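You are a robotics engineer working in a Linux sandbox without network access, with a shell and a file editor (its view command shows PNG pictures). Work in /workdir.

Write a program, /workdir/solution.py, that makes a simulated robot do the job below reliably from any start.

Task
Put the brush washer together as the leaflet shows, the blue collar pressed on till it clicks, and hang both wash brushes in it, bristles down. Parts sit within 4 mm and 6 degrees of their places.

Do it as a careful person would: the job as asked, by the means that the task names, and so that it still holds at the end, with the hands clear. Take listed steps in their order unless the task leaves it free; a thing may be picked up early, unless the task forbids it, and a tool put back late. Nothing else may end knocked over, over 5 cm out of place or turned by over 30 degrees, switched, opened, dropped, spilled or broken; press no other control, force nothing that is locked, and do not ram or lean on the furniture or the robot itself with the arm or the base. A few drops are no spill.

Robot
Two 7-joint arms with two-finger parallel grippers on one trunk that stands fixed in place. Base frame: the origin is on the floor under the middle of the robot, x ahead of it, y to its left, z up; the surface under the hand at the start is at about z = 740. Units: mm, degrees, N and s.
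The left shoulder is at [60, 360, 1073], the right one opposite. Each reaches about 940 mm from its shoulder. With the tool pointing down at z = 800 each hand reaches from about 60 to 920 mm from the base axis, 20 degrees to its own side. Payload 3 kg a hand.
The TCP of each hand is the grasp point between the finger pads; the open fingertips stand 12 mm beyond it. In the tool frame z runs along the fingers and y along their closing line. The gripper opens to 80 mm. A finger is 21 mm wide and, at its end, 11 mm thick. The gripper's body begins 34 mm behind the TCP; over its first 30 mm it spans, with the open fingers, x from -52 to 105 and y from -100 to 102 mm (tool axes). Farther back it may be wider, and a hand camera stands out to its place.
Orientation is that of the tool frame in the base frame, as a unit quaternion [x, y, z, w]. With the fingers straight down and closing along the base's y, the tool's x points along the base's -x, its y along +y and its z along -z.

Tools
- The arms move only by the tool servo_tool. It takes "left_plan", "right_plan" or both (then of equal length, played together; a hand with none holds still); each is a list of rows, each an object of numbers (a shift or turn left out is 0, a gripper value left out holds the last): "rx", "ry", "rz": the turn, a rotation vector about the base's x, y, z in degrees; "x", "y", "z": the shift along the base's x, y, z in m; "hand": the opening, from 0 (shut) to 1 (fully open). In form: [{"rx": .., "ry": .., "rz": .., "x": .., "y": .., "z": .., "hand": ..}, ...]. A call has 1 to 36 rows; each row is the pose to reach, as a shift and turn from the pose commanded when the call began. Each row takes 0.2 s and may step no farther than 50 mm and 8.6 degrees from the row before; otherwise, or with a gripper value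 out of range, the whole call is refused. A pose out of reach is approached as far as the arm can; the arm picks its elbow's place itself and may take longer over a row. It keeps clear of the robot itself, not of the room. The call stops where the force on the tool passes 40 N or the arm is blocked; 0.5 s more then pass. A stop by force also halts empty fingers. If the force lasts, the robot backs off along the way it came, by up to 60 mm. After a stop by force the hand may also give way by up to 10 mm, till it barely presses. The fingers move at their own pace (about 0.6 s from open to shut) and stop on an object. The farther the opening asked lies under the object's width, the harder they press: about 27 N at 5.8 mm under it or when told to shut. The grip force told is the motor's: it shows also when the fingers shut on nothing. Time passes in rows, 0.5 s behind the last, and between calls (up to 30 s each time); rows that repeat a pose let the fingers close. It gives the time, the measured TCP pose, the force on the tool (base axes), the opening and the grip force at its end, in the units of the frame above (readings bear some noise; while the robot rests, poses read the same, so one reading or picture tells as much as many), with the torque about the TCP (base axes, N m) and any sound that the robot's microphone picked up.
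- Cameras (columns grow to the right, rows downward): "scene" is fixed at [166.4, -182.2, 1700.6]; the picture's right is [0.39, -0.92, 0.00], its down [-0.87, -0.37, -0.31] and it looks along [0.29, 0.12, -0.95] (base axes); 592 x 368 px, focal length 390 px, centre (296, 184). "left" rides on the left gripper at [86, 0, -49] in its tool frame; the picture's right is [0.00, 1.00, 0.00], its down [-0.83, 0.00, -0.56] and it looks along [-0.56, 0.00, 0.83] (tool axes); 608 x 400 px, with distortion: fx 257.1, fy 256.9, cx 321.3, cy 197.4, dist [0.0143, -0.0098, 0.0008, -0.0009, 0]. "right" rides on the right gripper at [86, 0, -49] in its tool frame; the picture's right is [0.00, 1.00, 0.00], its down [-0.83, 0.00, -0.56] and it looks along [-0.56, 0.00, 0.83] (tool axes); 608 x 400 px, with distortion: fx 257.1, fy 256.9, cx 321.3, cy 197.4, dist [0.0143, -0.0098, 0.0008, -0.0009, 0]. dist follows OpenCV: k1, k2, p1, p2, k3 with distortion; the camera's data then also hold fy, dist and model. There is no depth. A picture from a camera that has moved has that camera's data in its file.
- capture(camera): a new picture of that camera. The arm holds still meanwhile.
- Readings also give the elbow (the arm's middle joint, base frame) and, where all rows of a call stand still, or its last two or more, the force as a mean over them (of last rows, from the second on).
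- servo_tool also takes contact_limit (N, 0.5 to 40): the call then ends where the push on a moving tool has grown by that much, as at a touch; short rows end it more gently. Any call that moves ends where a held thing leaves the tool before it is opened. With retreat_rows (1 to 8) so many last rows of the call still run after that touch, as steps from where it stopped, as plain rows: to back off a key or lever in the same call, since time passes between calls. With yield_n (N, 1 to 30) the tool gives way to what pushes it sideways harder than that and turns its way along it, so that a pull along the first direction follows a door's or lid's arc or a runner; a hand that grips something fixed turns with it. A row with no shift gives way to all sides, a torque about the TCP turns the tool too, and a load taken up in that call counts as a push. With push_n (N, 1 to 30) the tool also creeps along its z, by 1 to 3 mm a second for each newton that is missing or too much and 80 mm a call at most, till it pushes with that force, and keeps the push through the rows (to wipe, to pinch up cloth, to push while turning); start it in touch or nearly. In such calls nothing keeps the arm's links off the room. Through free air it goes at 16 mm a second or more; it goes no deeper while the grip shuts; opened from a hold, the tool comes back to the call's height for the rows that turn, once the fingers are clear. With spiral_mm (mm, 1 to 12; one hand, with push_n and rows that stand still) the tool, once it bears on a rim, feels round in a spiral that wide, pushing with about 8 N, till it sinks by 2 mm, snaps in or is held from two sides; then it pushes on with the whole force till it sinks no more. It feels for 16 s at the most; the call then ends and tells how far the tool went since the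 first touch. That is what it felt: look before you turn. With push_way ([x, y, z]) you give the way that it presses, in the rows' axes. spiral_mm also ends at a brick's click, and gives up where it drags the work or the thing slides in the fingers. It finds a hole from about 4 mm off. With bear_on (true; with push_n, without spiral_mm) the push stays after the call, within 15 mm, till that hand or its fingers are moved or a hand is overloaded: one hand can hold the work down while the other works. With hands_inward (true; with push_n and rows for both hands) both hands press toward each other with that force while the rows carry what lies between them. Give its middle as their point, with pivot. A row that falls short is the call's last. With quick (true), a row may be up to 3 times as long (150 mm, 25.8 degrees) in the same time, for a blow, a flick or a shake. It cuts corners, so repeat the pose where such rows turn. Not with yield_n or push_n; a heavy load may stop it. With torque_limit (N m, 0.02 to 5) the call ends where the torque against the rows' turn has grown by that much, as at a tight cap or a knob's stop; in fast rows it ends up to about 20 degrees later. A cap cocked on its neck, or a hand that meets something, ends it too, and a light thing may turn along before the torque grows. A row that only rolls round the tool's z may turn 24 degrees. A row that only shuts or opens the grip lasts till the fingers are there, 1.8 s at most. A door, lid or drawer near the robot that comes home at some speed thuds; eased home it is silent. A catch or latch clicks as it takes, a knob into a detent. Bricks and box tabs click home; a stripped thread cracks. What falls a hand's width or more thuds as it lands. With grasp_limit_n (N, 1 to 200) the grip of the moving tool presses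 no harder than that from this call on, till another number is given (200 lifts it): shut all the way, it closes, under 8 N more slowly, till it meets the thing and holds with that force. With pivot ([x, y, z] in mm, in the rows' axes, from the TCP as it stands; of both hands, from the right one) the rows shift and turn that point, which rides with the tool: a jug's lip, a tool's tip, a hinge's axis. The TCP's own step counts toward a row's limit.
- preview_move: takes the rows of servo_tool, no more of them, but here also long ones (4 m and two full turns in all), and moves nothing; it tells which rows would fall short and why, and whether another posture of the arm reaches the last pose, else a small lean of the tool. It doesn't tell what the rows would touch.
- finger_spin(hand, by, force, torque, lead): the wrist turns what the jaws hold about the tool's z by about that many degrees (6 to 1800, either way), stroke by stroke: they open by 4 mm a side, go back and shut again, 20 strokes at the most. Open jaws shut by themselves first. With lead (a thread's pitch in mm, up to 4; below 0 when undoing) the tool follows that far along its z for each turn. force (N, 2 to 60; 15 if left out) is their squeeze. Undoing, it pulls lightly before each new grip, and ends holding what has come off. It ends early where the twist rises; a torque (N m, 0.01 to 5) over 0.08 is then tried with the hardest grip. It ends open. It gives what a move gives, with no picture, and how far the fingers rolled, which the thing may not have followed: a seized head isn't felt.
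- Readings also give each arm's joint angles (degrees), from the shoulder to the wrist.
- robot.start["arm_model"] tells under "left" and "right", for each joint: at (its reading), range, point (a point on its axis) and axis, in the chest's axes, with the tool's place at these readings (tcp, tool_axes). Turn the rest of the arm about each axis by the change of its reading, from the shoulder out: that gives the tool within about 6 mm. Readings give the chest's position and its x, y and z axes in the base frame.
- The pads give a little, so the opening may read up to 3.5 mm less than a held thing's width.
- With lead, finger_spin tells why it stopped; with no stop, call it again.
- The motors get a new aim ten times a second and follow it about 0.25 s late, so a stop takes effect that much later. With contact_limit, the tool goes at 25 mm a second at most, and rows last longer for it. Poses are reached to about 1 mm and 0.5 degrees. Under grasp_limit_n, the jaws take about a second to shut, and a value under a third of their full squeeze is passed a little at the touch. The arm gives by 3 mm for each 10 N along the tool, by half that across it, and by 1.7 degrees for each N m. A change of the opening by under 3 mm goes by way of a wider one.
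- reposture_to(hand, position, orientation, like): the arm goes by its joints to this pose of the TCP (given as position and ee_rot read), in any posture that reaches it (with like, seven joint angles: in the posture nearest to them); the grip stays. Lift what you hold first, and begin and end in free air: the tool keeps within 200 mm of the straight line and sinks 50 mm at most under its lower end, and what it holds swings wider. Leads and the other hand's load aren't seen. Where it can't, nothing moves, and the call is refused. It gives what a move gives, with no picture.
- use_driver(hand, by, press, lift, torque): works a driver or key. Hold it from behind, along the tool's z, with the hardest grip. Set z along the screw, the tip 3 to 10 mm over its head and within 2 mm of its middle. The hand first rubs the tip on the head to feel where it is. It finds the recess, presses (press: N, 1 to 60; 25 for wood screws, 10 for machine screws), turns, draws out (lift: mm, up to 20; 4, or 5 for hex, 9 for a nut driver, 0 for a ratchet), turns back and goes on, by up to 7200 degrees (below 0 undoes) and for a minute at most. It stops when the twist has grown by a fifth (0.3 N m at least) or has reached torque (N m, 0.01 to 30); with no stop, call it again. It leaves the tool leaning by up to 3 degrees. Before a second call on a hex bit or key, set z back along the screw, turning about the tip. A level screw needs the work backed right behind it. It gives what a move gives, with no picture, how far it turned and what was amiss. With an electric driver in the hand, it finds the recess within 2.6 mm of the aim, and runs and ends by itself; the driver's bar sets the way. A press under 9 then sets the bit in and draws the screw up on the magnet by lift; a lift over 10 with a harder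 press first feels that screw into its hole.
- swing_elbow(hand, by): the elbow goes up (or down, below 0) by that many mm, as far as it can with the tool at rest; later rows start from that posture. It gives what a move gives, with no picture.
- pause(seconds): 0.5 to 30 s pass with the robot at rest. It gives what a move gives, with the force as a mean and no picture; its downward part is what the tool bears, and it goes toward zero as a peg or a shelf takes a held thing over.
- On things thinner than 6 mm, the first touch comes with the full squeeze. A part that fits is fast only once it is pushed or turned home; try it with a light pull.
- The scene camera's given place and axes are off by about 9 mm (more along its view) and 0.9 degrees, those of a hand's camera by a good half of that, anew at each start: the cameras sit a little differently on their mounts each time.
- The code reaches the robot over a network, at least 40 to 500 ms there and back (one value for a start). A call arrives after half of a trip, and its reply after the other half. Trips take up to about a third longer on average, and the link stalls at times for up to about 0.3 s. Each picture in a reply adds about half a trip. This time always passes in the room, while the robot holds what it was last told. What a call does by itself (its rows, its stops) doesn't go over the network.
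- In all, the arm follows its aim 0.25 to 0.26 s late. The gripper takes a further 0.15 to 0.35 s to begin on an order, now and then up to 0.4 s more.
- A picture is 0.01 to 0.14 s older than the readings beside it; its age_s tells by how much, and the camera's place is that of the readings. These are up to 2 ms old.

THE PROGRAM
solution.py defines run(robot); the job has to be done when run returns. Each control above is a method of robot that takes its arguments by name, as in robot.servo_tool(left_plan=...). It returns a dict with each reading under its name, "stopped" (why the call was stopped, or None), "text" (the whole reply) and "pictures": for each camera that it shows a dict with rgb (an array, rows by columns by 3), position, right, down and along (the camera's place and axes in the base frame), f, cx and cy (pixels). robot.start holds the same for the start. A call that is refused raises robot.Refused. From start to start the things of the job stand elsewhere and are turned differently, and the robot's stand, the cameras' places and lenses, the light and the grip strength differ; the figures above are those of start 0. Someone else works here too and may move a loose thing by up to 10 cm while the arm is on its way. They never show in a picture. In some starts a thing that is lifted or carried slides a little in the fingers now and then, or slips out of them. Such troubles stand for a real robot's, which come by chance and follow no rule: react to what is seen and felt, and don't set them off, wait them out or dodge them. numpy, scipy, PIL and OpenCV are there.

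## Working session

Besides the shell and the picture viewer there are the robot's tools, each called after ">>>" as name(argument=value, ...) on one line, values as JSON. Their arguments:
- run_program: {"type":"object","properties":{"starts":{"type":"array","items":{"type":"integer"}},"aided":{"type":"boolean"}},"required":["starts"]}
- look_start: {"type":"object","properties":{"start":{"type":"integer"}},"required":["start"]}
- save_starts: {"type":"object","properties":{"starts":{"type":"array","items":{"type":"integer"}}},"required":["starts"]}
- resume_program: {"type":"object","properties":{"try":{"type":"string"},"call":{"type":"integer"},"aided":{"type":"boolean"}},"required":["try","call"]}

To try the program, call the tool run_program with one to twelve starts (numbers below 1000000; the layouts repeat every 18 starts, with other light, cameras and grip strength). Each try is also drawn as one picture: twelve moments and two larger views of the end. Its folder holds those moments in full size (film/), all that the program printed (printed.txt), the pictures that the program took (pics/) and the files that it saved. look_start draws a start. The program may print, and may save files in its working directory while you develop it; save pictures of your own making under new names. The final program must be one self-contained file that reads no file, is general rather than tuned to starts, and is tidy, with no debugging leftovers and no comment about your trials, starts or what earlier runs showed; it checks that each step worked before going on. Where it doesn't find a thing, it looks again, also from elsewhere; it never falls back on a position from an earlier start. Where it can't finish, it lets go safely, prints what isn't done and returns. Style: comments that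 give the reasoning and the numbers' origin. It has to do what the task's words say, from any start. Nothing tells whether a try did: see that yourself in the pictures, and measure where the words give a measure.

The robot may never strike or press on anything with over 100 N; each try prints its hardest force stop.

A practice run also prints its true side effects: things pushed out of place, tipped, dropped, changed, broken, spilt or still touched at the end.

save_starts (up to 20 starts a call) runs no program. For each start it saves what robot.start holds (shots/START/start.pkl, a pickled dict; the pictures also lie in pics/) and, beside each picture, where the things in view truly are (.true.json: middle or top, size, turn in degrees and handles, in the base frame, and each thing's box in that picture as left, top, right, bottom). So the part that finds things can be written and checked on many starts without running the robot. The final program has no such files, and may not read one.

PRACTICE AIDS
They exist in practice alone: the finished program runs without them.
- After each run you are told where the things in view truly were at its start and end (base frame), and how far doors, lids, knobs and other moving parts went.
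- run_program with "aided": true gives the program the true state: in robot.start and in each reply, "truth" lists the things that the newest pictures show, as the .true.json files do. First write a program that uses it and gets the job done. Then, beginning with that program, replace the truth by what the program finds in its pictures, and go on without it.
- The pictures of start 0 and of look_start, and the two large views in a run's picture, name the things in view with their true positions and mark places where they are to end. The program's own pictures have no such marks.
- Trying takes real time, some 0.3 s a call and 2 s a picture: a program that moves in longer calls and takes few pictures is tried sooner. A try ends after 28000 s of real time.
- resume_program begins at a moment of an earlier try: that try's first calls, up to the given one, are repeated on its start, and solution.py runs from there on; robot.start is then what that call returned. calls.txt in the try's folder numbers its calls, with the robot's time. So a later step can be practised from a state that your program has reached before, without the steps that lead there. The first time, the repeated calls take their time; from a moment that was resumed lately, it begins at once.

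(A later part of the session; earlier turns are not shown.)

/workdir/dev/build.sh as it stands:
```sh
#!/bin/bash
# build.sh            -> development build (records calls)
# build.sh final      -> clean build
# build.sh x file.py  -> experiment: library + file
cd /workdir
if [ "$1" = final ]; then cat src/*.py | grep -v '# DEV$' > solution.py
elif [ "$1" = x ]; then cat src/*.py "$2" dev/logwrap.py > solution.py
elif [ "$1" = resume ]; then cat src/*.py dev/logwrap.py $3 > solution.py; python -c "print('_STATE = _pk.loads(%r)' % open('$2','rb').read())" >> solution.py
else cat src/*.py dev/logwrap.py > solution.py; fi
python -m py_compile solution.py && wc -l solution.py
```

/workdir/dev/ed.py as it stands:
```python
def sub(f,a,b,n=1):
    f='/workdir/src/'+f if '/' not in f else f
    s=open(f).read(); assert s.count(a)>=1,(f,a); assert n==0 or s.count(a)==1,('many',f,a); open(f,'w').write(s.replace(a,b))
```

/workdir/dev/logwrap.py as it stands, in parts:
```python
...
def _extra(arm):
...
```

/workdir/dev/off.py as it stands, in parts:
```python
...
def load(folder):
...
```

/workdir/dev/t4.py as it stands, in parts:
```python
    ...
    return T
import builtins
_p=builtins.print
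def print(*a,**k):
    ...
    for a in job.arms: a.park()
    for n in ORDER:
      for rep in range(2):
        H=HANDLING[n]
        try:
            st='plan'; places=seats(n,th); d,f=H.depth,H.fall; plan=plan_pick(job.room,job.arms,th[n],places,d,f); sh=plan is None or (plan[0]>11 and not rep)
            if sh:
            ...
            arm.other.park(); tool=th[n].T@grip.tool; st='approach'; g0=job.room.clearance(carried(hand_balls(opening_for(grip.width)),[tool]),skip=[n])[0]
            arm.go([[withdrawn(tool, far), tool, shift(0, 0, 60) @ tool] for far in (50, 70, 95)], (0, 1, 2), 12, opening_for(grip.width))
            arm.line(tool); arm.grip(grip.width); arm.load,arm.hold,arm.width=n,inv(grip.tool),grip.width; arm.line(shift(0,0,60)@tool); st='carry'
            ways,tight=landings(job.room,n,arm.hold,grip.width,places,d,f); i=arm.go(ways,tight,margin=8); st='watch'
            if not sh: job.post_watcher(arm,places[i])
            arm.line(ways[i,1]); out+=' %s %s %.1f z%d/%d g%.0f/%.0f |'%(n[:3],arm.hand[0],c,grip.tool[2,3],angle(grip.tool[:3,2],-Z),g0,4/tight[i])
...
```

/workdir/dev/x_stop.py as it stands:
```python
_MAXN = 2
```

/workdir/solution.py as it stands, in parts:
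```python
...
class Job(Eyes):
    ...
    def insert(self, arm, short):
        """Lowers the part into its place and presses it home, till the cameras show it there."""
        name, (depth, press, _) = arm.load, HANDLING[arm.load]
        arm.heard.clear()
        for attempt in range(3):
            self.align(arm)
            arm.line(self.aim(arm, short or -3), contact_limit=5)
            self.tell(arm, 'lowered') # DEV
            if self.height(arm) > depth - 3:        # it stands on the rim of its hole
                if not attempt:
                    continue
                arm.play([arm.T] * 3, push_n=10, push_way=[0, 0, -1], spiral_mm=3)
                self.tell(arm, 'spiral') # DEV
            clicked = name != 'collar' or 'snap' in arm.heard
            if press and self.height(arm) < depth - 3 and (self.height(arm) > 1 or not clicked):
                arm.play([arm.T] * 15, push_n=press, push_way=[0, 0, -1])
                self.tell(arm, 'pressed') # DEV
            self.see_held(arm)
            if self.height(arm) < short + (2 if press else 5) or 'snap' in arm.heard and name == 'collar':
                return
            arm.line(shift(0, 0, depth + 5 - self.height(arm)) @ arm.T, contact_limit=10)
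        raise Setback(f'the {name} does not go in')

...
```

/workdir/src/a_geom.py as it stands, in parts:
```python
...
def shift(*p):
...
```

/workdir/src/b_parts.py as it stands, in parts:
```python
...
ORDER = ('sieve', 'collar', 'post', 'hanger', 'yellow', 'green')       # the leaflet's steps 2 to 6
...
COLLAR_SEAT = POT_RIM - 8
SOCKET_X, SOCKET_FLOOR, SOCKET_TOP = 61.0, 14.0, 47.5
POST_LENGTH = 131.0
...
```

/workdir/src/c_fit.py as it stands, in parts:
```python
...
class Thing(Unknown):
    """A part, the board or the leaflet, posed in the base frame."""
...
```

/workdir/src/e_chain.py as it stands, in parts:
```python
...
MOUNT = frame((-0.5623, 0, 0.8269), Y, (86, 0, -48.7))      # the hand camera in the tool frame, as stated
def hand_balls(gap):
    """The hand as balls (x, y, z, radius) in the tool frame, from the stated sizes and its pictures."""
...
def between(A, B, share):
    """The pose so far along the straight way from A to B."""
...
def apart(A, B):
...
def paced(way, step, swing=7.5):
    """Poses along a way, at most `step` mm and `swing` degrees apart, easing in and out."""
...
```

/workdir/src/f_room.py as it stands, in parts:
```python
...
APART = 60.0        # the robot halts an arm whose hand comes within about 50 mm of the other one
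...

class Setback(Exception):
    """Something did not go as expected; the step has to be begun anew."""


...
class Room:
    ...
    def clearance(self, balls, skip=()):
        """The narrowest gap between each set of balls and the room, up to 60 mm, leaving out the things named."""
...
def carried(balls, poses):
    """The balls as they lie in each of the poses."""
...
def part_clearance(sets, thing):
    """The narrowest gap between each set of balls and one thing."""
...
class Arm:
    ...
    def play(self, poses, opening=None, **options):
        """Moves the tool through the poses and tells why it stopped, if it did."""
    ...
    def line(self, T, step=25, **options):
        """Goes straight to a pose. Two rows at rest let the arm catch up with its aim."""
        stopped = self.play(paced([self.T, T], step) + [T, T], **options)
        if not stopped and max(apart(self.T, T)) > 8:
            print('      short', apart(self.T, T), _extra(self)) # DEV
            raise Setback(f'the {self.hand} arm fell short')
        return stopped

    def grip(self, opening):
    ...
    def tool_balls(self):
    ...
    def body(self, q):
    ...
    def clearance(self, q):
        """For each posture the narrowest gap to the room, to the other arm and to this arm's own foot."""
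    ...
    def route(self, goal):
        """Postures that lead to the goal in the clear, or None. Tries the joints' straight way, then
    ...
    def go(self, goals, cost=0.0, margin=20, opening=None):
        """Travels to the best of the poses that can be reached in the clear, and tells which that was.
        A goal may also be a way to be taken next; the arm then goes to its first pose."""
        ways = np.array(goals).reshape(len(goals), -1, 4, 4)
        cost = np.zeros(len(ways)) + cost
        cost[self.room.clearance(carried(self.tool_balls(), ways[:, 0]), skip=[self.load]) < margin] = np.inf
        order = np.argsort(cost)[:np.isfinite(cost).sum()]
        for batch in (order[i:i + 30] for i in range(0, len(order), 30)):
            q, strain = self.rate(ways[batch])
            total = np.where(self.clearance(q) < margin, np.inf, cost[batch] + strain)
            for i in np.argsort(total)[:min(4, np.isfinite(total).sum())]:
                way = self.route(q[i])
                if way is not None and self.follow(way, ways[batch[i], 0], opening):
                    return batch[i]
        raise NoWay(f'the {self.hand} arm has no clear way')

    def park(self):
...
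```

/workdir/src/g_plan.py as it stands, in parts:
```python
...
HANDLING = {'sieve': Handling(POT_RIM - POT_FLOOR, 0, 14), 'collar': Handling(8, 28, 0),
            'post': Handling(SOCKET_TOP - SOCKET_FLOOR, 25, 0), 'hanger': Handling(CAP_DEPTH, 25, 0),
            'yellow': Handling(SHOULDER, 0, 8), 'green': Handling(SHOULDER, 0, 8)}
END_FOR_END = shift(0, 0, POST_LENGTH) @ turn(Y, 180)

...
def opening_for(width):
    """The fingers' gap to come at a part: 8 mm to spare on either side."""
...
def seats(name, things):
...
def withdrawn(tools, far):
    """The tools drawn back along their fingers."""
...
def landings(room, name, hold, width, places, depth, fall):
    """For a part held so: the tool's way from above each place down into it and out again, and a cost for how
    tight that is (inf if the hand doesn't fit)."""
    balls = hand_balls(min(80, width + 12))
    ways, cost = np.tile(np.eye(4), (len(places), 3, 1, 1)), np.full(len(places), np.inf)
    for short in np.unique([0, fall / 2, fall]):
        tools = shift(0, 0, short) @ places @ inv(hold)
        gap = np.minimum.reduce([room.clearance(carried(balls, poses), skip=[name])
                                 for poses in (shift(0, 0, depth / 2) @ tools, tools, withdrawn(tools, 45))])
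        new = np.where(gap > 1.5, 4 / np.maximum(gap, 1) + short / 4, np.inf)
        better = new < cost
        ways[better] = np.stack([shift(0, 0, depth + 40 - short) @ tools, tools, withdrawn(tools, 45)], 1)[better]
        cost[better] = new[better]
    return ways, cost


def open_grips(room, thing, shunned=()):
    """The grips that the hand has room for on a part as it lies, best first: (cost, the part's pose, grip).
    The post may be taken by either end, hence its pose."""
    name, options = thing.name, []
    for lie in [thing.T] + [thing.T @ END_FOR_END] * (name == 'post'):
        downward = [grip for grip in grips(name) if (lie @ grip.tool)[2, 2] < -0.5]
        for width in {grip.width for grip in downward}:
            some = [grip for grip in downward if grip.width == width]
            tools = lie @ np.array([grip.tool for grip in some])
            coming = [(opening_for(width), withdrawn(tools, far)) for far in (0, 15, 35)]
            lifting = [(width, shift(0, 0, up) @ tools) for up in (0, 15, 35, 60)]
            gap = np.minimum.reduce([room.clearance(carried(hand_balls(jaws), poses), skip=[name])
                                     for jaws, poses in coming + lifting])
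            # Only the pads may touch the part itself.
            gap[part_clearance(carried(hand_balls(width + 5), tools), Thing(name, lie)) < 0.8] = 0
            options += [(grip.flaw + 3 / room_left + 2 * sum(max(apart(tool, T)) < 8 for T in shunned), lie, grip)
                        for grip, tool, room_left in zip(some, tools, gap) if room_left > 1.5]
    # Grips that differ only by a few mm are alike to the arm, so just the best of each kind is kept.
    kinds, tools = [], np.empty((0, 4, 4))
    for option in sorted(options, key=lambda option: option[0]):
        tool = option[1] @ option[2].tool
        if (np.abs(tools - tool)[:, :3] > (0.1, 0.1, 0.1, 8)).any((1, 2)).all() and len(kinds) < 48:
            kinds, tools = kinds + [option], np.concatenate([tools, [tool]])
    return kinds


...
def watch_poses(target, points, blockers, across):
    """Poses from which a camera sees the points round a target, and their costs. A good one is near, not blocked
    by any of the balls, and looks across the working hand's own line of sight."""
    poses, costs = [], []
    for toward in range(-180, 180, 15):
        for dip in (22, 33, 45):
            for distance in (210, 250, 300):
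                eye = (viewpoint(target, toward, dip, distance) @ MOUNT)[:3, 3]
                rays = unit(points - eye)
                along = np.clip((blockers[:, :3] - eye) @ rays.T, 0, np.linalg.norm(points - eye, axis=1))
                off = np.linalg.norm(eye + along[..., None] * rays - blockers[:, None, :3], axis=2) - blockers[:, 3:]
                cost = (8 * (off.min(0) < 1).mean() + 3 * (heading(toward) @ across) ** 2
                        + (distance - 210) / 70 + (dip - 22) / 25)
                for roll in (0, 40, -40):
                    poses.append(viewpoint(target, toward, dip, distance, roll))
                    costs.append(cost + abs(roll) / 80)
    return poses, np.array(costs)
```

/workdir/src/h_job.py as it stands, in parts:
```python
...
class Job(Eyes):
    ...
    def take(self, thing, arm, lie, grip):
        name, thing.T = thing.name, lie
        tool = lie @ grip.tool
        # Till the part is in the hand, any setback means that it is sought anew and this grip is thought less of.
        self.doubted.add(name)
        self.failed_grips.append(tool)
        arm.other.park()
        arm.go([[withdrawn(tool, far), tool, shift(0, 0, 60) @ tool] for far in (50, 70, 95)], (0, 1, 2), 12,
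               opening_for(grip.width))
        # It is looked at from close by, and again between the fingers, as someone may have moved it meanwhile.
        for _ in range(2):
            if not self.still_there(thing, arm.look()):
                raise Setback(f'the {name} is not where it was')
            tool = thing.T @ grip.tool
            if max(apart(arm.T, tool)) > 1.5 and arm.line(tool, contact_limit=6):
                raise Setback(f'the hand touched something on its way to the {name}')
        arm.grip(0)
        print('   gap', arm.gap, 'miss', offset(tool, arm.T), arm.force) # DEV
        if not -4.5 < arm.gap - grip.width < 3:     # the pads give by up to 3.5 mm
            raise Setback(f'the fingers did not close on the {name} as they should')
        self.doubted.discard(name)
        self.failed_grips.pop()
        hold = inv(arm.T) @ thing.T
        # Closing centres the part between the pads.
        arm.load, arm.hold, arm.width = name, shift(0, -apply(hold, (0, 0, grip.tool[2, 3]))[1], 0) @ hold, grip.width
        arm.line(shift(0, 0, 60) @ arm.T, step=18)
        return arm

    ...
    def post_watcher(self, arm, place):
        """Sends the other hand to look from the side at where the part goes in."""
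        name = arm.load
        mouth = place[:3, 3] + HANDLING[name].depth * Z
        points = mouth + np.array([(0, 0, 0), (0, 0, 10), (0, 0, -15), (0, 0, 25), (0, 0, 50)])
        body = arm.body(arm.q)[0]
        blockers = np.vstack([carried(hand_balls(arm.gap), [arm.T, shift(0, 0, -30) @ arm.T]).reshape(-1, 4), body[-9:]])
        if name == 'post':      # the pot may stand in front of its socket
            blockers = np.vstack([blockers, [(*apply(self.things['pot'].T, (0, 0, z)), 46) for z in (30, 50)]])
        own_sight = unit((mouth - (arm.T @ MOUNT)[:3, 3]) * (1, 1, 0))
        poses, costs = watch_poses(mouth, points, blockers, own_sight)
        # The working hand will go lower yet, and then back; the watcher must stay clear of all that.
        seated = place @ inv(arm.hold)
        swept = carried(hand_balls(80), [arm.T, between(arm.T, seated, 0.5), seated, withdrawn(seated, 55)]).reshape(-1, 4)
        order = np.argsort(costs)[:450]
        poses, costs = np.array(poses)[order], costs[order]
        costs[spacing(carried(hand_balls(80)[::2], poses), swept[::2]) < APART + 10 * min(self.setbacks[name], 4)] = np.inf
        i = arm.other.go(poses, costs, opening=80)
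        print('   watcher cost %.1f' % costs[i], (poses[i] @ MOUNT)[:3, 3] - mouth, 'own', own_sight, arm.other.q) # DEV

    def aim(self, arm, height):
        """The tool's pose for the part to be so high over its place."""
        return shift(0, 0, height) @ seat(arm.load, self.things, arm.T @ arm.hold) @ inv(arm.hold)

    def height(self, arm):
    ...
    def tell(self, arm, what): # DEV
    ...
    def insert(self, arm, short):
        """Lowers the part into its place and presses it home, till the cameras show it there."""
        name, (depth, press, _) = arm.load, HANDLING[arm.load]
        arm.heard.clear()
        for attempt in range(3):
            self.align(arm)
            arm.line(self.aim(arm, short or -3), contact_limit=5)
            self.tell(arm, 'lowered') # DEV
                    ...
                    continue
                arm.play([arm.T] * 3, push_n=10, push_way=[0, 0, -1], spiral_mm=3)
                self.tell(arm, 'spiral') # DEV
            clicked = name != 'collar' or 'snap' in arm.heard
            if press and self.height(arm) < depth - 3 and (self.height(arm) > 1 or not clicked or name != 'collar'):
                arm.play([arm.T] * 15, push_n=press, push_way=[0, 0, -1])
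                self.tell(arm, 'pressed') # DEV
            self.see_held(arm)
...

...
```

```bash
cd /workdir/dev; echo "_extra=lambda a:''" >> off.py; python - <<'E'
from ed import sub
sub('g_plan.py',"for distance in (210, 250, 300):","for distance in (210, 250, 300, 370):")
sub('h_job.py',"order = np.argsort(costs)[:450]","order = np.argsort(costs)[:600]")
sub('f_room.py','''                way = self.route(q[i])
''','''                way = self.route(q[i])
                if _DBG: print('go', self.hand, batch[i], '%.1f' % total[i], q[i], 'route' if way is not None else None, self.clearance(np.array([self.q, q[i]]))) # DEV
''')
sub('f_room.py',"            for i in np.argsort(total)[:min(4","            if _DBG: print('go batch', self.hand, len(order), np.isfinite(strain).sum(), np.isfinite(total).sum()) # DEV\n            for i in np.argsort(total)[:min(4")
sub('f_room.py',"class Setback(Exception):","_DBG = False # DEV\nclass Setback(Exception):")
sub('/workdir/dev/t4.py',"    for n in ORDER:\n","    for n in ORDER:\n      if os.environ.get('N') and n not in os.environ['N']:\n        if ORDER.index(n)<ORDER.index(os.environ['N'].split(',')[0]): th[n].T=seats(n,th)[0]\n        continue\n")
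sub('/workdir/dev/t4.py',"import builtins","import builtins,os,off\noff._DBG=bool(os.environ.get('N'))")
E
export OMP_NUM_THREADS=1; (N=yellow python t4.py 13 14 > a.log 2>&1 & (N=post python t4.py 9 7;  N=post python t4.py 16) > b.log 2>&1; wait); cut -c1-150 a.log | head -40; cut -c1-150 b.log | head -70
```

```text
go batch left 1 1 1
go left 0 1.5 [ -8.87 -54.49  -6.97 160.25  -5.89  74.12 -11.34] route [60. 60.]
go batch right 1 1 1
go right 0 1.4 [-24.15 -48.05 -14.62 156.16 -11.44  71.31 -30.31] route [60. 60.]
start 13: SHIFT(12) FAILED yellow approach the left arm has no clear way | 34s
go batch left 1 1 1
go left 0 1.5 [ -8.87 -54.49  -6.96 160.25  -5.89  74.12 -11.32] route [60. 60.]
go batch right 1 1 1
go right 0 1.3 [-24.25 -48.01 -14.55 156.16 -11.38  71.28 -30.38] route [60. 60.]
start 14: SHIFT(None) FAILED yellow approach the right arm has no clear way | 29s
go batch left 1 1 1
go left 0 1.5 [ -9.06 -54.48  -6.77 160.28  -5.72  74.09 -11.46] route [60. 60.]
go batch right 1 1 1
go right 0 1.3 [-23.93 -48.07 -14.84 156.16 -11.6   71.29 -30.18] route [60. 60.]
go batch left 3 3 3
go left 0 1.1 [  13.28   37.64    7.16  106.76   35.18   33.3  -101.61] route [60.  23.6]
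go batch left 3 3 3
go left 0 1.6 [ 46.71  32.28   9.98 103.93 -44.75 101.34 -27.58] route [42.58 11.15]
go batch right 148 22 2
go right 223 4.3 [  14.5    44.05    5.31   71.68   21.18   87.9  -136.15] route [60.   27.03]
start 9: pos l 5.5 z86/65 g3/15 | 12s
go batch left 1 1 1
go left 0 1.4 [ -9.48 -54.53  -6.43 160.3   -5.44  74.13 -11.74] route [60. 60.]
go batch right 1 1 1
go right 0 1.3 [-23.94 -48.05 -14.82 156.13 -11.58  71.32 -30.22] route [60. 60.]
go batch left 3 3 3
go left 0 1.1 [   7.96   35.01    5.13  111.08   45.38   37.18 -116.55] route [60.   46.86]
go batch left 3 3 3
go left 1 1.8 [ 41.94  25.31  11.3  112.19 -23.68 102.3  -12.95] route [56.77 11.13]
go batch right 198 28 8
go right 114 4.6 [  60.94    5.18   22.55  143.35  -78.8    43.55 -168.74] None [60.   24.28]
go right 146 4.8 [ 69.83   1.54  26.72 141.37 -45.97  66.7   85.02] route [60. 60.]
start 7: pos l 5.1 z86/61 g3/6 | 22s
go batch left 1 1 1
go left 0 1.5 [ -8.77 -54.5   -7.01 160.28  -5.93  74.1  -11.26] route [60. 60.]
go batch right 1 1 1
go right 0 1.3 [-24.21 -47.99 -14.59 156.16 -11.4   71.25 -30.36] route [60. 60.]
go batch right 3 3 3
go right 0 1.4 [12.71 43.69  5.87 97.42 48.66 36.31 72.14] route [60.  36.3]
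go batch right 3 1 1
go right 1 2.1 [  15.92   49.28    8.04   69.02   46.69   87.54 -121.98] route [43.43 11.13]
go batch left 153 28 28
go left 57 3.1 [   3.41   43.65    3.15   77.27   29.28   76.15 -125.54] route [60.   42.92]
start 16: pos r 6.2 z120/57 g3/28 | 14s
```

```bash
cd /workdir/dev; python - <<'E'
from ed import sub
sub('g_plan.py','''            coming = [(opening_for(width), withdrawn(tools, far)) for far in (0, 15, 35)]
            lifting = [(width, shift(0, 0, up) @ tools) for up in (0, 15, 35, 60)]
            gap = np.minimum.reduce([room.clearance(carried(hand_balls(jaws), poses), skip=[name])
                                     for jaws, poses in coming + lifting])
            # Only the pads may touch the part itself.
            gap[part_clearance(carried(hand_balls(width + 5), tools), Thing(name, lie)) < 0.8] = 0
            options += [(grip.flaw + 3 / room_left + 2 * sum(max(apart(tool, T)) < 8 for T in shunned), lie, grip)
                        for grip, tool, room_left in zip(some, tools, gap) if room_left > 1.5]
''','''            gap = room.clearance(carried(hand_balls(opening_for(width)), tools), skip=[name])
            # Only the pads may touch the part itself.
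            gap[part_clearance(carried(hand_balls(width + 5), tools), Thing(name, lie)) < 0.8] = 0
            options += [(grip.flaw + 3 / room_left + 2 * sum(max(apart(tool, T)) < 8 for T in shunned), lie, grip)
                        for grip, tool, room_left in zip(some, tools, gap) if room_left > LEEWAY]
''')
sub('g_plan.py','''        if (np.abs(tools - tool)[:, :3] > (0.1, 0.1, 0.1, 8)).any((1, 2)).all() and len(kinds) < 48:
            kinds, tools = kinds + [option], np.concatenate([tools, [tool]])
''','''        if len(kinds) < 48 and (np.abs(tools - tool)[:, :3] > (0.1, 0.1, 0.1, 8)).any((1, 2)).all():
            lifted = carried(hand_balls(option[2].width), [shift(0, 0, up) @ tool for up in range(0, 61, 12)])
            if room.clearance(lifted, skip=[name]).min() > LEEWAY and stand_offs(room, name, tool, option[2].width):
                kinds, tools = kinds + [option], np.concatenate([tools, [tool]])
''')
sub('g_plan.py','''def open_grips(''','''def stand_offs(room, name, tool, width):
    """The distances from which the open hand can come straight at a grip."""
    far = np.array([0, 15, 32, 50, 70, 95, 125, 160])
    gap = room.clearance(carried(hand_balls(opening_for(width)), [withdrawn(tool, d) for d in far]), skip=[name])
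    return list(far[(np.minimum.accumulate(gap) > LEEWAY) & (gap > 13) & (far >= 50)])


def open_grips(''')
sub('g_plan.py',"new = np.where(gap > 1.5,","new = np.where(gap > LEEWAY,")
sub('g_plan.py',"END_FOR_END =","LEEWAY = 1.5        # the least gap that is planned for: the arm lands within about 1 mm\nEND_FOR_END =")
sub('h_job.py','''        arm.go([[withdrawn(tool, far), tool, shift(0, 0, 60) @ tool] for far in (50, 70, 95)], (0, 1, 2), 12,
               opening_for(grip.width))
''','''        far = np.array(stand_offs(self.room, name, tool, grip.width))
        arm.go([[withdrawn(tool, d), tool, shift(0, 0, 60) @ tool] for d in far], far / 25, 10, opening_for(grip.width))
''')
sub('/workdir/dev/t4.py',"arm.go([[withdrawn(tool, far), tool, shift(0, 0, 60) @ tool] for far in (50, 70, 95)], (0, 1, 2), 12, opening_for(grip.width))","far=np.array(stand_offs(job.room,n,tool,grip.width)); arm.go([[withdrawn(tool, d), tool, shift(0, 0, 60) @ tool] for d in far], far/25, 10, opening_for(grip.width))")
sub('/workdir/dev/t4.py',"if not sh: job.post_watcher(arm,places[i])","if not sh and not job.post_watcher(arm,places[i]): out+=' NOWATCH'")
sub('h_job.py','''        i = arm.other.go(poses, costs, opening=80)
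        print('   watcher cost %.1f' % costs[i], (poses[i] @ MOUNT)[:3, 3] - mouth, 'own', own_sight, arm.other.q) # DEV
''','''        try:
            i = arm.other.go(poses, costs, opening=80)
            print('   watcher cost %.1f' % costs[i], (poses[i] @ MOUNT)[:3, 3] - mouth, 'own', own_sight, arm.other.q) # DEV
            return True # DEV
        except NoWay:       # the working hand's own camera has to do
            arm.other.park()
''')
sub('f_room.py','''        cost[self.room.clearance(carried(self.tool_balls(), ways[:, 0]), skip=[self.load]) < margin] = np.inf
''','''        for i in np.flatnonzero(np.isfinite(cost)):
            if self.room.clearance(carried(self.tool_balls(), ways[i, :1]), skip=[self.load])[0] < margin:
                cost[i] = np.inf
''') if 0 else None
sub('h_job.py',"swept = carried(hand_balls(80), [arm.T, between(arm.T, seated, 0.5), seated, withdrawn(seated, 55)]).reshape(-1, 4)","swept = carried(hand_balls(80), [arm.T, between(arm.T, seated, 0.5), seated, withdrawn(seated, 55)]).reshape(-1, 4)\n        swept = np.vstack([swept[::2], body[-9:]])")
sub('h_job.py',"poses), swept[::2]) < APART","poses), swept) < APART")
sub('h_job.py',"order = np.argsort(costs)[:600]","order = np.argsort(costs)")
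E
export OMP_NUM_THREADS=1; (python t4.py 1 2 4 7 13 > a.log 2>&1 & python t4.py 9 14 16 17 8 > b.log 2>&1; wait); cat a.log b.log
```

```text
start 1: sie l 1.5 z76/0 g60/16 | col l 2.7 z24/0 g10/5 | pos r 7.5 z120/61 g3/29 | han l 2.1 z25/0 g13/10 | yel r 5.2 z121/57 g3/8 | gre l 5.4 z121/65 g4/8 | 68s
start 2: sie l 1.5 z77/0 g60/16 | col l 2.1 z25/0 g10/5 | pos r 4.6 z86/57 g3/16 | han r 1.8 z25/0 g19/10 | SHIFT(None) yel r 12.0 z38/84 g5/2 | yel l 6.0 z121/57 g3/7 | gre l 6.0 z121/65 g4/8 | 88s
start 4: sie l 2.1 z77/0 g60/16 | col l 2.1 z24/0 g12/5 | pos l 4.9 z86/57 g3/6 | han l 2.8 z25/0 g13/10 | SHIFT(12) yel l 11.3 z38/84 g5/2 | yel l 5.8 z121/57 g3/7 | gre l 6.1 z121/65 g4/8 | 97s
start 7: sie l 2.0 z76/0 g57/16 | col l 2.0 z24/0 g12/5 | pos l 4.9 z86/61 g3/6 | han r 5.1 z27/15 g8/10 | SHIFT(None) yel l 11.5 z38/84 g5/2 | yel l 5.5 z121/57 g3/8 | gre l 4.4 z121/57 g3/8 | 105s
start 13: sie l 2.4 z76/20 g55/16 | col l 2.2 z24/0 g9/5 | pos l 4.5 z86/57 g3/16 | han r 2.4 z25/0 g13/10 | SHIFT(11) yel l 9.2 z38/61 g3/4 | yel l 5.8 z121/57 g3/7 | gre r 5.1 z121/57 g3/8 | 90s
start 9: sie l 2.1 z76/20 g41/16 | col l 1.9 z24/0 g12/5 | pos l 5.3 z86/65 g3/15 | han l 2.3 z25/0 g6/10 | yel l 7.3 z120/57 g5/8 | gre l 4.4 z121/57 g3/8 | 73s
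start 14: sie l 1.3 z76/0 g60/16 | col l 2.3 z25/0 g12/5 | pos r 4.9 z86/57 g3/16 | han r 2.3 z25/0 g6/10 | SHIFT(None) yel r 13.2 z38/84 g5/2 | yel l 7.0 z121/57 g3/8 | gre l 4.8 z121/57 g3/8 | 90s
start 16: sie l 1.5 z76/0 g60/16 | col l 2.2 z25/0 g16/5 | pos r 6.1 z120/57 g3/28 | han r 3.4 z25/0 g12/10 | yel r 5.0 z121/57 g3/8 | FAILED green approach the right arm fell short | 65s
start 17: sie l 2.0 z77/0 g55/16 | col l 2.1 z25/0 g12/5 | pos l 4.9 z86/61 g3/16 | han r 2.3 z25/0 g13/10 | yel l 8.8 z177/57 g3/54 | gre l 4.8 z121/57 g3/8 | 74s
start 8: sie l 1.7 z77/0 g55/16 | col l 2.9 z25/0 g12/5 | pos r 5.0 z120/57 g3/42 | han l 2.6 z25/0 g11/10 | yel l 4.8 z121/57 g3/8 | gre l 4.5 z121/57 g3/8 | 72s
```

```bash
cd /workdir; echo '_MAXN = 0' > dev/x_stop.py; cat >> dev/x_stop.py <<'E'
Job.leave = lambda self: None
E
dev/build.sh resume dev/s.pkl dev/x_stop.py
```

```text
1769 solution.py
```

>>> resume_program(try="009_start8", call=69)

```text
start 8: the program ran to its end; ended at 243 s after 32 calls; force stops 0; side effects: none; picture: runs/012_start8/film.png
truly, at the start (base frame, mm): washer pot middle [501.0, 44.0, 789.0], turned -75.0 degrees; scrub sieve middle [326.0, -33.0, 785.0], turned -16.0 degrees; square post middle [615.0, 30.0, 764.0], turned -65.0 degrees; brush hanger middle [678.0, 89.0, 762.0], turned 127.0 degrees; green wash brush middle [460.0, -175.0, 765.0], turned -89.0 degrees; yellow wash brush middle [459.0, -110.0, 765.0], turned -89.0 degrees; splash collar middle [425.0, 246.0, 763.0], turned -127.0 degrees; brush washer board middle [505.0, 22.0, 753.0], turned -89.0 degrees; brush washer leaflet middle [851.0, 80.0, 873.0], turned -91.0 degrees
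truly, at the end (base frame, mm): washer pot middle [501.0, 44.0, 789.0], turned -75.0 degrees; scrub sieve middle [498.0, 54.0, 805.0], turned -35.0 degrees; square post middle [514.0, -3.0, 830.0], turned 105.0 degrees; brush hanger middle [678.0, 89.0, 762.0], turned 127.0 degrees; green wash brush middle [460.0, -175.0, 765.0], turned -89.0 degrees; yellow wash brush middle [459.0, -110.0, 765.0], turned -89.0 degrees; splash collar middle [498.0, 55.0, 832.0], turned -142.0 degrees; brush washer board middle [505.0, 22.0, 753.0], turned -89.0 degrees; brush washer leaflet middle [851.0, 80.0, 873.0], turned -91.0 degrees
-- call 69 clock 167.8 cpu 1 ['sieve', 'collar']
   spot post 0.67 (array([613.81,  28.84, 763.3 ]), array([-0.02,  1.  ,  0.  ]))
   plan post right cost 5.4 grip at [ -7.   0. 120.] along [ 0.84  0.   -0.54] x [-0.54  0.   -0.84]
   there post 0.83 moved 0.9 [ 0.19  0.41 -0.53  0.1   0.21 -0.  ]
   there post 0.62 moved 0.5 [ 0.34  0.21  0.31  0.08 -0.02 -0.  ]
   gap 9.0 miss [ 0.23 -0.69 -0.19  0.03  0.51 -0.45] [-0.01  0.19  0.05]
      follow right [ -14.   18.   41.  126.   64.   50. -128.] [  19.   14.    7.  126.   72.   58. -132.] (0.5767639663147512, 0.6264644605135119) None
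   watcher cost 2.1 [196.69 196.69 112.38] own [-0.25  0.97 -0.  ] [  29.8   34.7  -19.    93.5   39.5   78.1 -139.9]
   held post score 0.77 pot 0.70 slid [ 1.61 -0.08 -1.19 -0.02 -2.2   0.05] off [ 3.26  2.9  73.41  0.67 -2.26 -0.28] [0.57 0.84 0.   0.69]
-- call 88 clock 224.0 cpu 14 ['sieve', 'collar']
   held post score 0.73 pot 0.72 slid [ 0.49  0.1   1.31 -0.13  0.05  0.19] off [-0.08 -0.81 39.64 -0.04 -0.   -0.06] [0.6  0.78 0.67 0.69]
   held post score 0.70 pot 0.72 slid [ 0.13  0.27  0.03  0.03 -0.04 -0.06] off [ 0.48  0.09 36.91 -0.1  -0.05 -0.19] [0.58 0.77 0.69 0.68]
   hover h 35.8 off [-0.19  0.67 -0.   -0.1  -0.05 -0.19] F [-0.23  0.02 -0.42] tq [ 0.02 -0.02 -0.01] gap 9.0 {}
   lowered h -1.2 off [ 0.12  0.21 -0.    0.09  0.04 -0.38] F [-0.55 -1.71  2.15] tq [-0.05  0.03  0.03] gap 9.0 {'stopped in row 6 (right hand)': "the force on the tool changed by as much as was asked; the commanded pose now lies on the row's line, as far along as the tool got"}
   pressed h -1.5 off [ 1.   -0.61  0.   -0.09 -0.49 -0.16] F [-2.43 -1.51 23.6 ] tq [0.06 0.2  0.  ] gap 9.1 {}
   held post score 0.79 pot 0.64 slid [-0.78  0.02  0.39 -0.38  1.15  0.51] off [-0.86  0.12 -1.24  0.54  0.66  0.59] [0.67 0.79 0.61 0.62]
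      short (9.071292414619712, 0.5229201364933593) {}
post: the right arm fell short
!! setback at call 32 [('left', None, 79.8, array([637.4, 123.7, 917.8])), ('right', None, 22.1, array([525.5, -47.7, 905.4]))] {'post'}
Not done: post, hanger, yellow, green, last look.
calls 33 pictures 13 real 114 cpu 16
```

```bash
cd /workdir/dev; python lg.py ../runs/012_start8 26 33 | cut -c1-220; python - <<'E'
from off import *
log=load('../runs/012_start8')
for i in (27,28,31,32): print(i, log[i][1].get('right_plan',[{}])[-1]); 
print(log[28][2]['text'][-700:])
E
```

```text
26 servo_tool right {'right_plan': 3, 'contact_limit': 6} 230.9 [514.2, -9.7, 922.6] F [-1.0, 0.1, -0.7] tq [0.02, -0.02, -0.01] gap 9.0  
27 servo_tool right {'right_plan': 6, 'contact_limit': 5} 233.4 [514.9, -9.0, 885.6] F [-0.1, -0.2, 0.1] tq [-0.05, 0.03, 0.03] gap 9.0 stopped in row 6 (right hand): the force on the tool changed by as much as was asked
28 servo_tool right {'right_plan': 15, 'push_n': 25, 'push_way': [0, 0, -1]} 237.0 [515.4, -9.1, 885.2] F [-1.3, -0.7, 26.3] tq [0.06, 0.2, 0.0] gap 9.1  
29 capture right {} None None F None tq None gap None  
30 capture left {} None None F None tq None gap None  
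31 servo_tool right {'right_plan': 4} 239.8 [515.6, -9.3, 885.5] F [1.0, 0.0, 0.4] tq [0.02, 0.0, 0.01] gap 22.1  
32 servo_tool right {'right_plan': 6, 'contact_limit': 10} 242.8 [525.5, -47.7, 905.4] F [-0.4, -0.6, -0.4] tq [0.01, -0.05, -0.01] gap 22.1  
27 {'x': 0.0007996126387733966, 'y': 0.0005193569306075414, 'z': -0.038808180697552416, 'rx': -0.07119264238767771, 'ry': 0.08734720314396174, 'rz': 0.1937637586232283}
28 {'x': 0.0, 'y': 0.0, 'z': 0.0, 'rx': 0.0, 'ry': 0.0, 'rz': 0.0}
31 {'x': 0.0, 'y': 0.0, 'z': 0.0, 'rx': 0.0, 'ry': 0.0, 'rz': 0.0, 'hand': 0.275}
32 {'x': 0.010547233261999396, 'y': -0.03942219504738611, 'z': 0.02889024763069392, 'rx': 0.0, 'ry': 0.0, 'rz': 0.0}
 -0.14, -0.13]
left_torque: [0.04, -0.01, -0.02]
left_finger_gap: 79.8
left_grasp_force: 0.0
left_joint angles: [29.7, 34.8, -19.0, 93.4, 39.5, 78.1, -139.9]
left_elbow: [284.6, 261.2, 1286.5]
right_position: [515.4, -9.1, 885.2]
right_ee_rot: [0.708, -0.536, -0.363, -0.283]
right_force: [-1.3, -0.7, 26.3]
right_mean force: [-2.43, -1.51, 23.6]
right_torque: [0.06, 0.2, 0.0]
right_finger_gap: 9.1
right_grasp_force: 27.1
right_joint angles: [-10.8, 28.6, 39.2, 124.6, 62.5, 41.9, -134.1]
right_elbow: [273.6, -348.4, 1318.6]
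right joints allow a turn about the tool's z of: [250.0, -150.0]
chest position: [-0.5, -0.1, 1073.1]
chest axes: [[1.0, 0.0, 0.0005], [0.0, 1.0, 0.0], [-0.0005, 0.0, 1.0]]
```

```bash
cd /workdir/dev; python - <<'E'
from ed import sub
sub('f_room.py','''        stopped = self.play(paced([self.T, T], step) + [T, T], **options)
        if not stopped and max(apart(self.T, T)) > 8:
            print('      short', apart(self.T, T), _extra(self)) # DEV
            raise Setback(f'the {self.hand} arm fell short')
        return stopped
''','''        for _ in range(2):
            stopped = self.play(paced([self.T, T], step) + [T, T], **options)
            if stopped or max(apart(self.T, T)) < 4:
                return stopped
            print('      short', apart(self.T, T), _extra(self)) # DEV
        raise Setback(f'the {self.hand} arm fell short')

    def press(self, force, travel):
        """Pushes down with up to this force, a mm a row. The arm itself gives by up to 0.3 mm a newton."""
        self.play([shift(0, 0, -far) @ self.T for far in range(1, round(travel + 0.3 * force) + 4)], contact_limit=force)
''')
sub('h_job.py',"arm.play([arm.T] * 15, push_n=press, push_way=[0, 0, -1])","arm.press(press, max(0, self.height(arm)))")
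sub('h_job.py',"(self.height(arm) > 1 or not clicked or name != 'collar')","(self.height(arm) > 1 or not clicked)")
sub('h_job.py',"""                self.tell(arm, 'spiral') # DEV
""","""                self.tell(arm, 'spiral') # DEV
                arm.play([shift(0, 0, up) @ arm.T for up in (3, 5, 5)])     # takes back the push
                arm.play(paced([arm.T, shift(0, 0, short - 3 - self.height(arm)) @ arm.T], 10), contact_limit=5)
                self.tell(arm, 'after spiral') # DEV
""")
sub('g_plan.py',"SOCKET_FLOOR, 25, 0)","SOCKET_FLOOR, 12, 0)")
sub('b_parts.py',"61.0, 14.0, 47.5","61.0, 13.5, 47.5")
E
python - <<'E'
import pickle,numpy as np
from off import *
S=pickle.load(open('/workdir/runs/012_start8/state_88.pkl','rb')); S['n']=101; S['loads']=[(None,None,None)]*2; S['fitted'].append('post')
S['things']['post']=S['things']['pot']@shift(61,0,13.5); pickle.dump(S,open('s2.pkl','wb'))
E
cd ..; tail -3 runs/012_start8/calls.txt; dev/build.sh resume dev/s2.pkl dev/x_stop.py
```

```text
99 237.2 s capture
100 239.8 s servo_tool
101 242.8 s servo_tool
1777 solution.py
```

>>> resume_program(try="012_start8", call=101)

```text
start 8: the program ran to its end; ended at 311 s after 39 calls; force stops 0; side effects: none; picture: runs/013_start8/film.png
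truly, at the start (base frame, mm): washer pot middle [501.0, 44.0, 789.0], turned -75.0 degrees; scrub sieve middle [326.0, -33.0, 785.0], turned -16.0 degrees; square post middle [615.0, 30.0, 764.0], turned -65.0 degrees; brush hanger middle [678.0, 89.0, 762.0], turned 127.0 degrees; green wash brush middle [460.0, -175.0, 765.0], turned -89.0 degrees; yellow wash brush middle [459.0, -110.0, 765.0], turned -89.0 degrees; splash collar middle [425.0, 246.0, 763.0], turned -127.0 degrees; brush washer board middle [505.0, 22.0, 753.0], turned -89.0 degrees; brush washer leaflet middle [851.0, 80.0, 873.0], turned -91.0 degrees
truly, at the end (base frame, mm): washer pot middle [501.0, 44.0, 789.0], turned -75.0 degrees; scrub sieve middle [498.0, 54.0, 805.0], turned -35.0 degrees; square post middle [564.0, -112.0, 756.0], turned -138.0 degrees; brush hanger middle [610.0, 11.0, 759.0], turned -68.0 degrees; green wash brush middle [460.0, -175.0, 765.0], turned -89.0 degrees; yellow wash brush middle [460.0, -101.0, 762.0], turned -98.0 degrees; splash collar middle [498.0, 55.0, 832.0], turned -142.0 degrees; brush washer board middle [505.0, 22.0, 753.0], turned -89.0 degrees; brush washer leaflet middle [851.0, 80.0, 873.0], turned -91.0 degrees
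-- call 101 clock 241.1 cpu 1 ['sieve', 'collar', 'post']
   plan hanger left cost 2.8 grip at [ 0.  0. 25.] along [ 0.  0. -1.] x [-0. -1.  0.]
      follow right [-55. -48.  12. 156.  10.  71. -50.] [-26. -48. -13. 156. -10.  71. -32.] (0.8660254037844781, 0.34377364575987907) None
      follow left [  38.   45.  -22.   89.   23.   62. -135.] [  17.   43.    4.   90.    2.   60. -124.] (0.9641031160567104, 0.18148923305134942) None
   there hanger 0.87 moved 1.4 [0.04 0.38 0.88 0.13 0.31 0.38]
   there hanger 0.85 moved 1.7 [ 0.2  -1.22  0.99  0.16 -0.55 -0.53]
   gap 18.4 miss [ 0.6   0.18  0.68  0.16 -0.28  0.23] [ 0.1  -0.14 -0.11]
   watcher cost 3.2 [-139.08 -240.89  112.38] own [ 0.97  0.25 -0.  ] [ 23.9 -16.7 -11.  152.1  57.4  50.  -61.1]
   held hanger score 0.74 pot 0.66 slid [-0.57  0.63  0.97 -0.11  0.52  0.12] off [-2.04  0.71 61.31 -0.64 -0.5  -0.45] [0.79 0.82 0.16 0.08]
-- call 115 clock 268.6 cpu 9 ['sieve', 'collar', 'post']
   held hanger score 0.75 pot 0.66 slid [-0.25 -0.2  -0.2   0.04  0.04 -0.04] off [ 0.21 -1.14 29.54  0.47  0.27  0.13] [0.82 0.75 0.18 0.1 ]
   held hanger score 0.74 pot 0.66 slid [ 0.05  0.01 -0.17 -0.08  0.01  0.02] off [-0.54 -2.36 24.37  0.67 -0.26  0.01] [0.81 0.76 0.14 0.17]
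   held hanger score 0.69 pot 0.66 slid [-0.05  0.17 -0.11  0.01 -0.16 -0.01] off [-0.56 -1.92 25.02  0.41  0.23  0.02] [0.8  0.74 0.13 0.14]
   hover h 25.0 off [-0.2  -0.08 -0.    0.12 -0.19  0.01] F [ 0.16 -0.21 -0.22] tq [-0.02 -0.03  0.  ] gap 18.4 {}
   lowered h -2.7 off [-0.32  0.15  0.   -0.3   0.1   0.02] F [ 0.04 -0.23 -0.19] tq [-0.06  0.    0.02] gap 18.4 {}
   held hanger score 0.67 pot 0.67 slid [ 0.11 -0.23 -0.04  0.06  0.09  0.06] off [ 0.17 -0.54 -2.71 -0.25 -0.03 -0.03] [0.81 0.64 0.14 0.18]
   in place hanger 0.02 off 1.3 askew 3.0 [-0.11 -0.36 -0.73 -1.57  1.5  -2.07] in pot [ 61.67   4.82 122.02]
      follow left [ 43. -19. -19. 158.  18.  25. -56.] [ 18. -18.   7. 157.  33.  28. -67.] (0.5409275733648496, 0.25202969267118613) None
   in place hanger 0.05 off 1.3 askew 2.4 [-0.17 -1.12  0.39 -0.19  1.24 -2.05] in pot [ 61.62   4.09 123.16]
hanger: the hanger did not stay in its place
!! setback at call 39 [('left', None, 79.4, array([ 445.1,   55.6, 1020.1])), ('right', None, 79.9, array([ 289.5, -560.9, 1089. ]))] {'hanger'}
Not done: hanger, yellow, green, last look.
calls 40 pictures 17 real 94 cpu 16
```

```bash
cd /workdir/dev; python lg.py ../runs/013_start8 0 14 | cut -c1-200; ls ../runs/013_start8/film; python - <<'E'
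from PIL import Image
import glob
fs=sorted(glob.glob('/workdir/runs/013_start8/film/*'))[-4:]
ims=[Image.open(f) for f in fs]; print(ims[0].size)
W,H=ims[0].size; o=Image.new('RGB',(2*W,2*H))
for i,im in enumerate(ims): o.paste(im,(i%2*W,i//2*H))
o.thumbnail((1200,1200)); o.save('v.png')
E
```

```text
0 start right {} 241.1 [525.0, -48.1, 940.1] F [0.0, -0.5, -0.6] tq [0.02, 0.02, 0.01] gap 22.3  {'arm_model': "{'left': {'at': [1.25, -2.5, -0.23, 120.38, -0.01, 62.12, 1.05], 'range': [[-164.0, 164.
1 servo_tool right {'right_plan': 20} 248.1 [290.5, -560.1, 1090.7] F [0.2, 0.2, -0.7] tq [0.06, 0.02, 0.03] gap 22.3  
2 reposture_to right {} 249.8 [290.2, -559.6, 1090.4] F [0.6, -0.7, 0.9] tq [0.0, 0.02, 0.0] gap 22.3  
3 servo_tool left {'left_plan': 7} 252.3 [668.4, 121.2, 828.0] F [0.5, 0.9, -0.2] tq [-0.05, 0.0, 0.02] gap 34.7  
4 reposture_to left {} 253.9 [668.5, 121.4, 827.0] F [0.4, 0.0, 0.6] tq [0.01, 0.04, 0.02] gap 34.7  
5 capture left {} None None F None tq None gap None  
6 servo_tool left {'left_plan': 6, 'contact_limit': 6} 257.1 [656.2, 120.0, 780.5] F [-0.6, -0.3, 0.0] tq [0.01, -0.02, 0.02] gap 34.7  
7 capture left {} None None F None tq None gap None  
8 servo_tool left {'left_plan': 3, 'contact_limit': 6} 258.5 [658.1, 121.7, 779.4] F [0.2, 0.6, -1.2] tq [0.0, 0.02, 0.01] gap 34.7  
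9 servo_tool left {'left_plan': 4} 260.3 [658.1, 121.7, 779.3] F [-0.1, 0.6, -0.4] tq [0.01, -0.03, 0.0] gap 18.4  
10 servo_tool left {'left_plan': 8} 262.5 [657.1, 121.5, 838.9] F [0.0, -0.5, -1.4] tq [0.02, -0.01, -0.01] gap 18.4  
11 servo_tool left {'left_plan': 25} 268.6 [514.1, -3.2, 960.1] F [0.6, -0.5, 0.0] tq [-0.02, 0.02, -0.02] gap 18.4  
12 servo_tool right {'right_plan': 13} 274.4 [446.2, -176.2, 1005.7] F [-0.4, 0.4, -1.1] tq [0.0, -0.02, 0.01] gap 79.9  
13 capture left {} None None F None tq None gap None  
14 capture right {} None None F None tq None gap None  
00_168s.png
01_178s.png
02_196s.png
03_207s.png
04_224s.png
05_238s.png
06_238s.png
07_252s.png
08_269s.png
09_283s.png
10_300s.png
11_311s.png
(640, 400)
```

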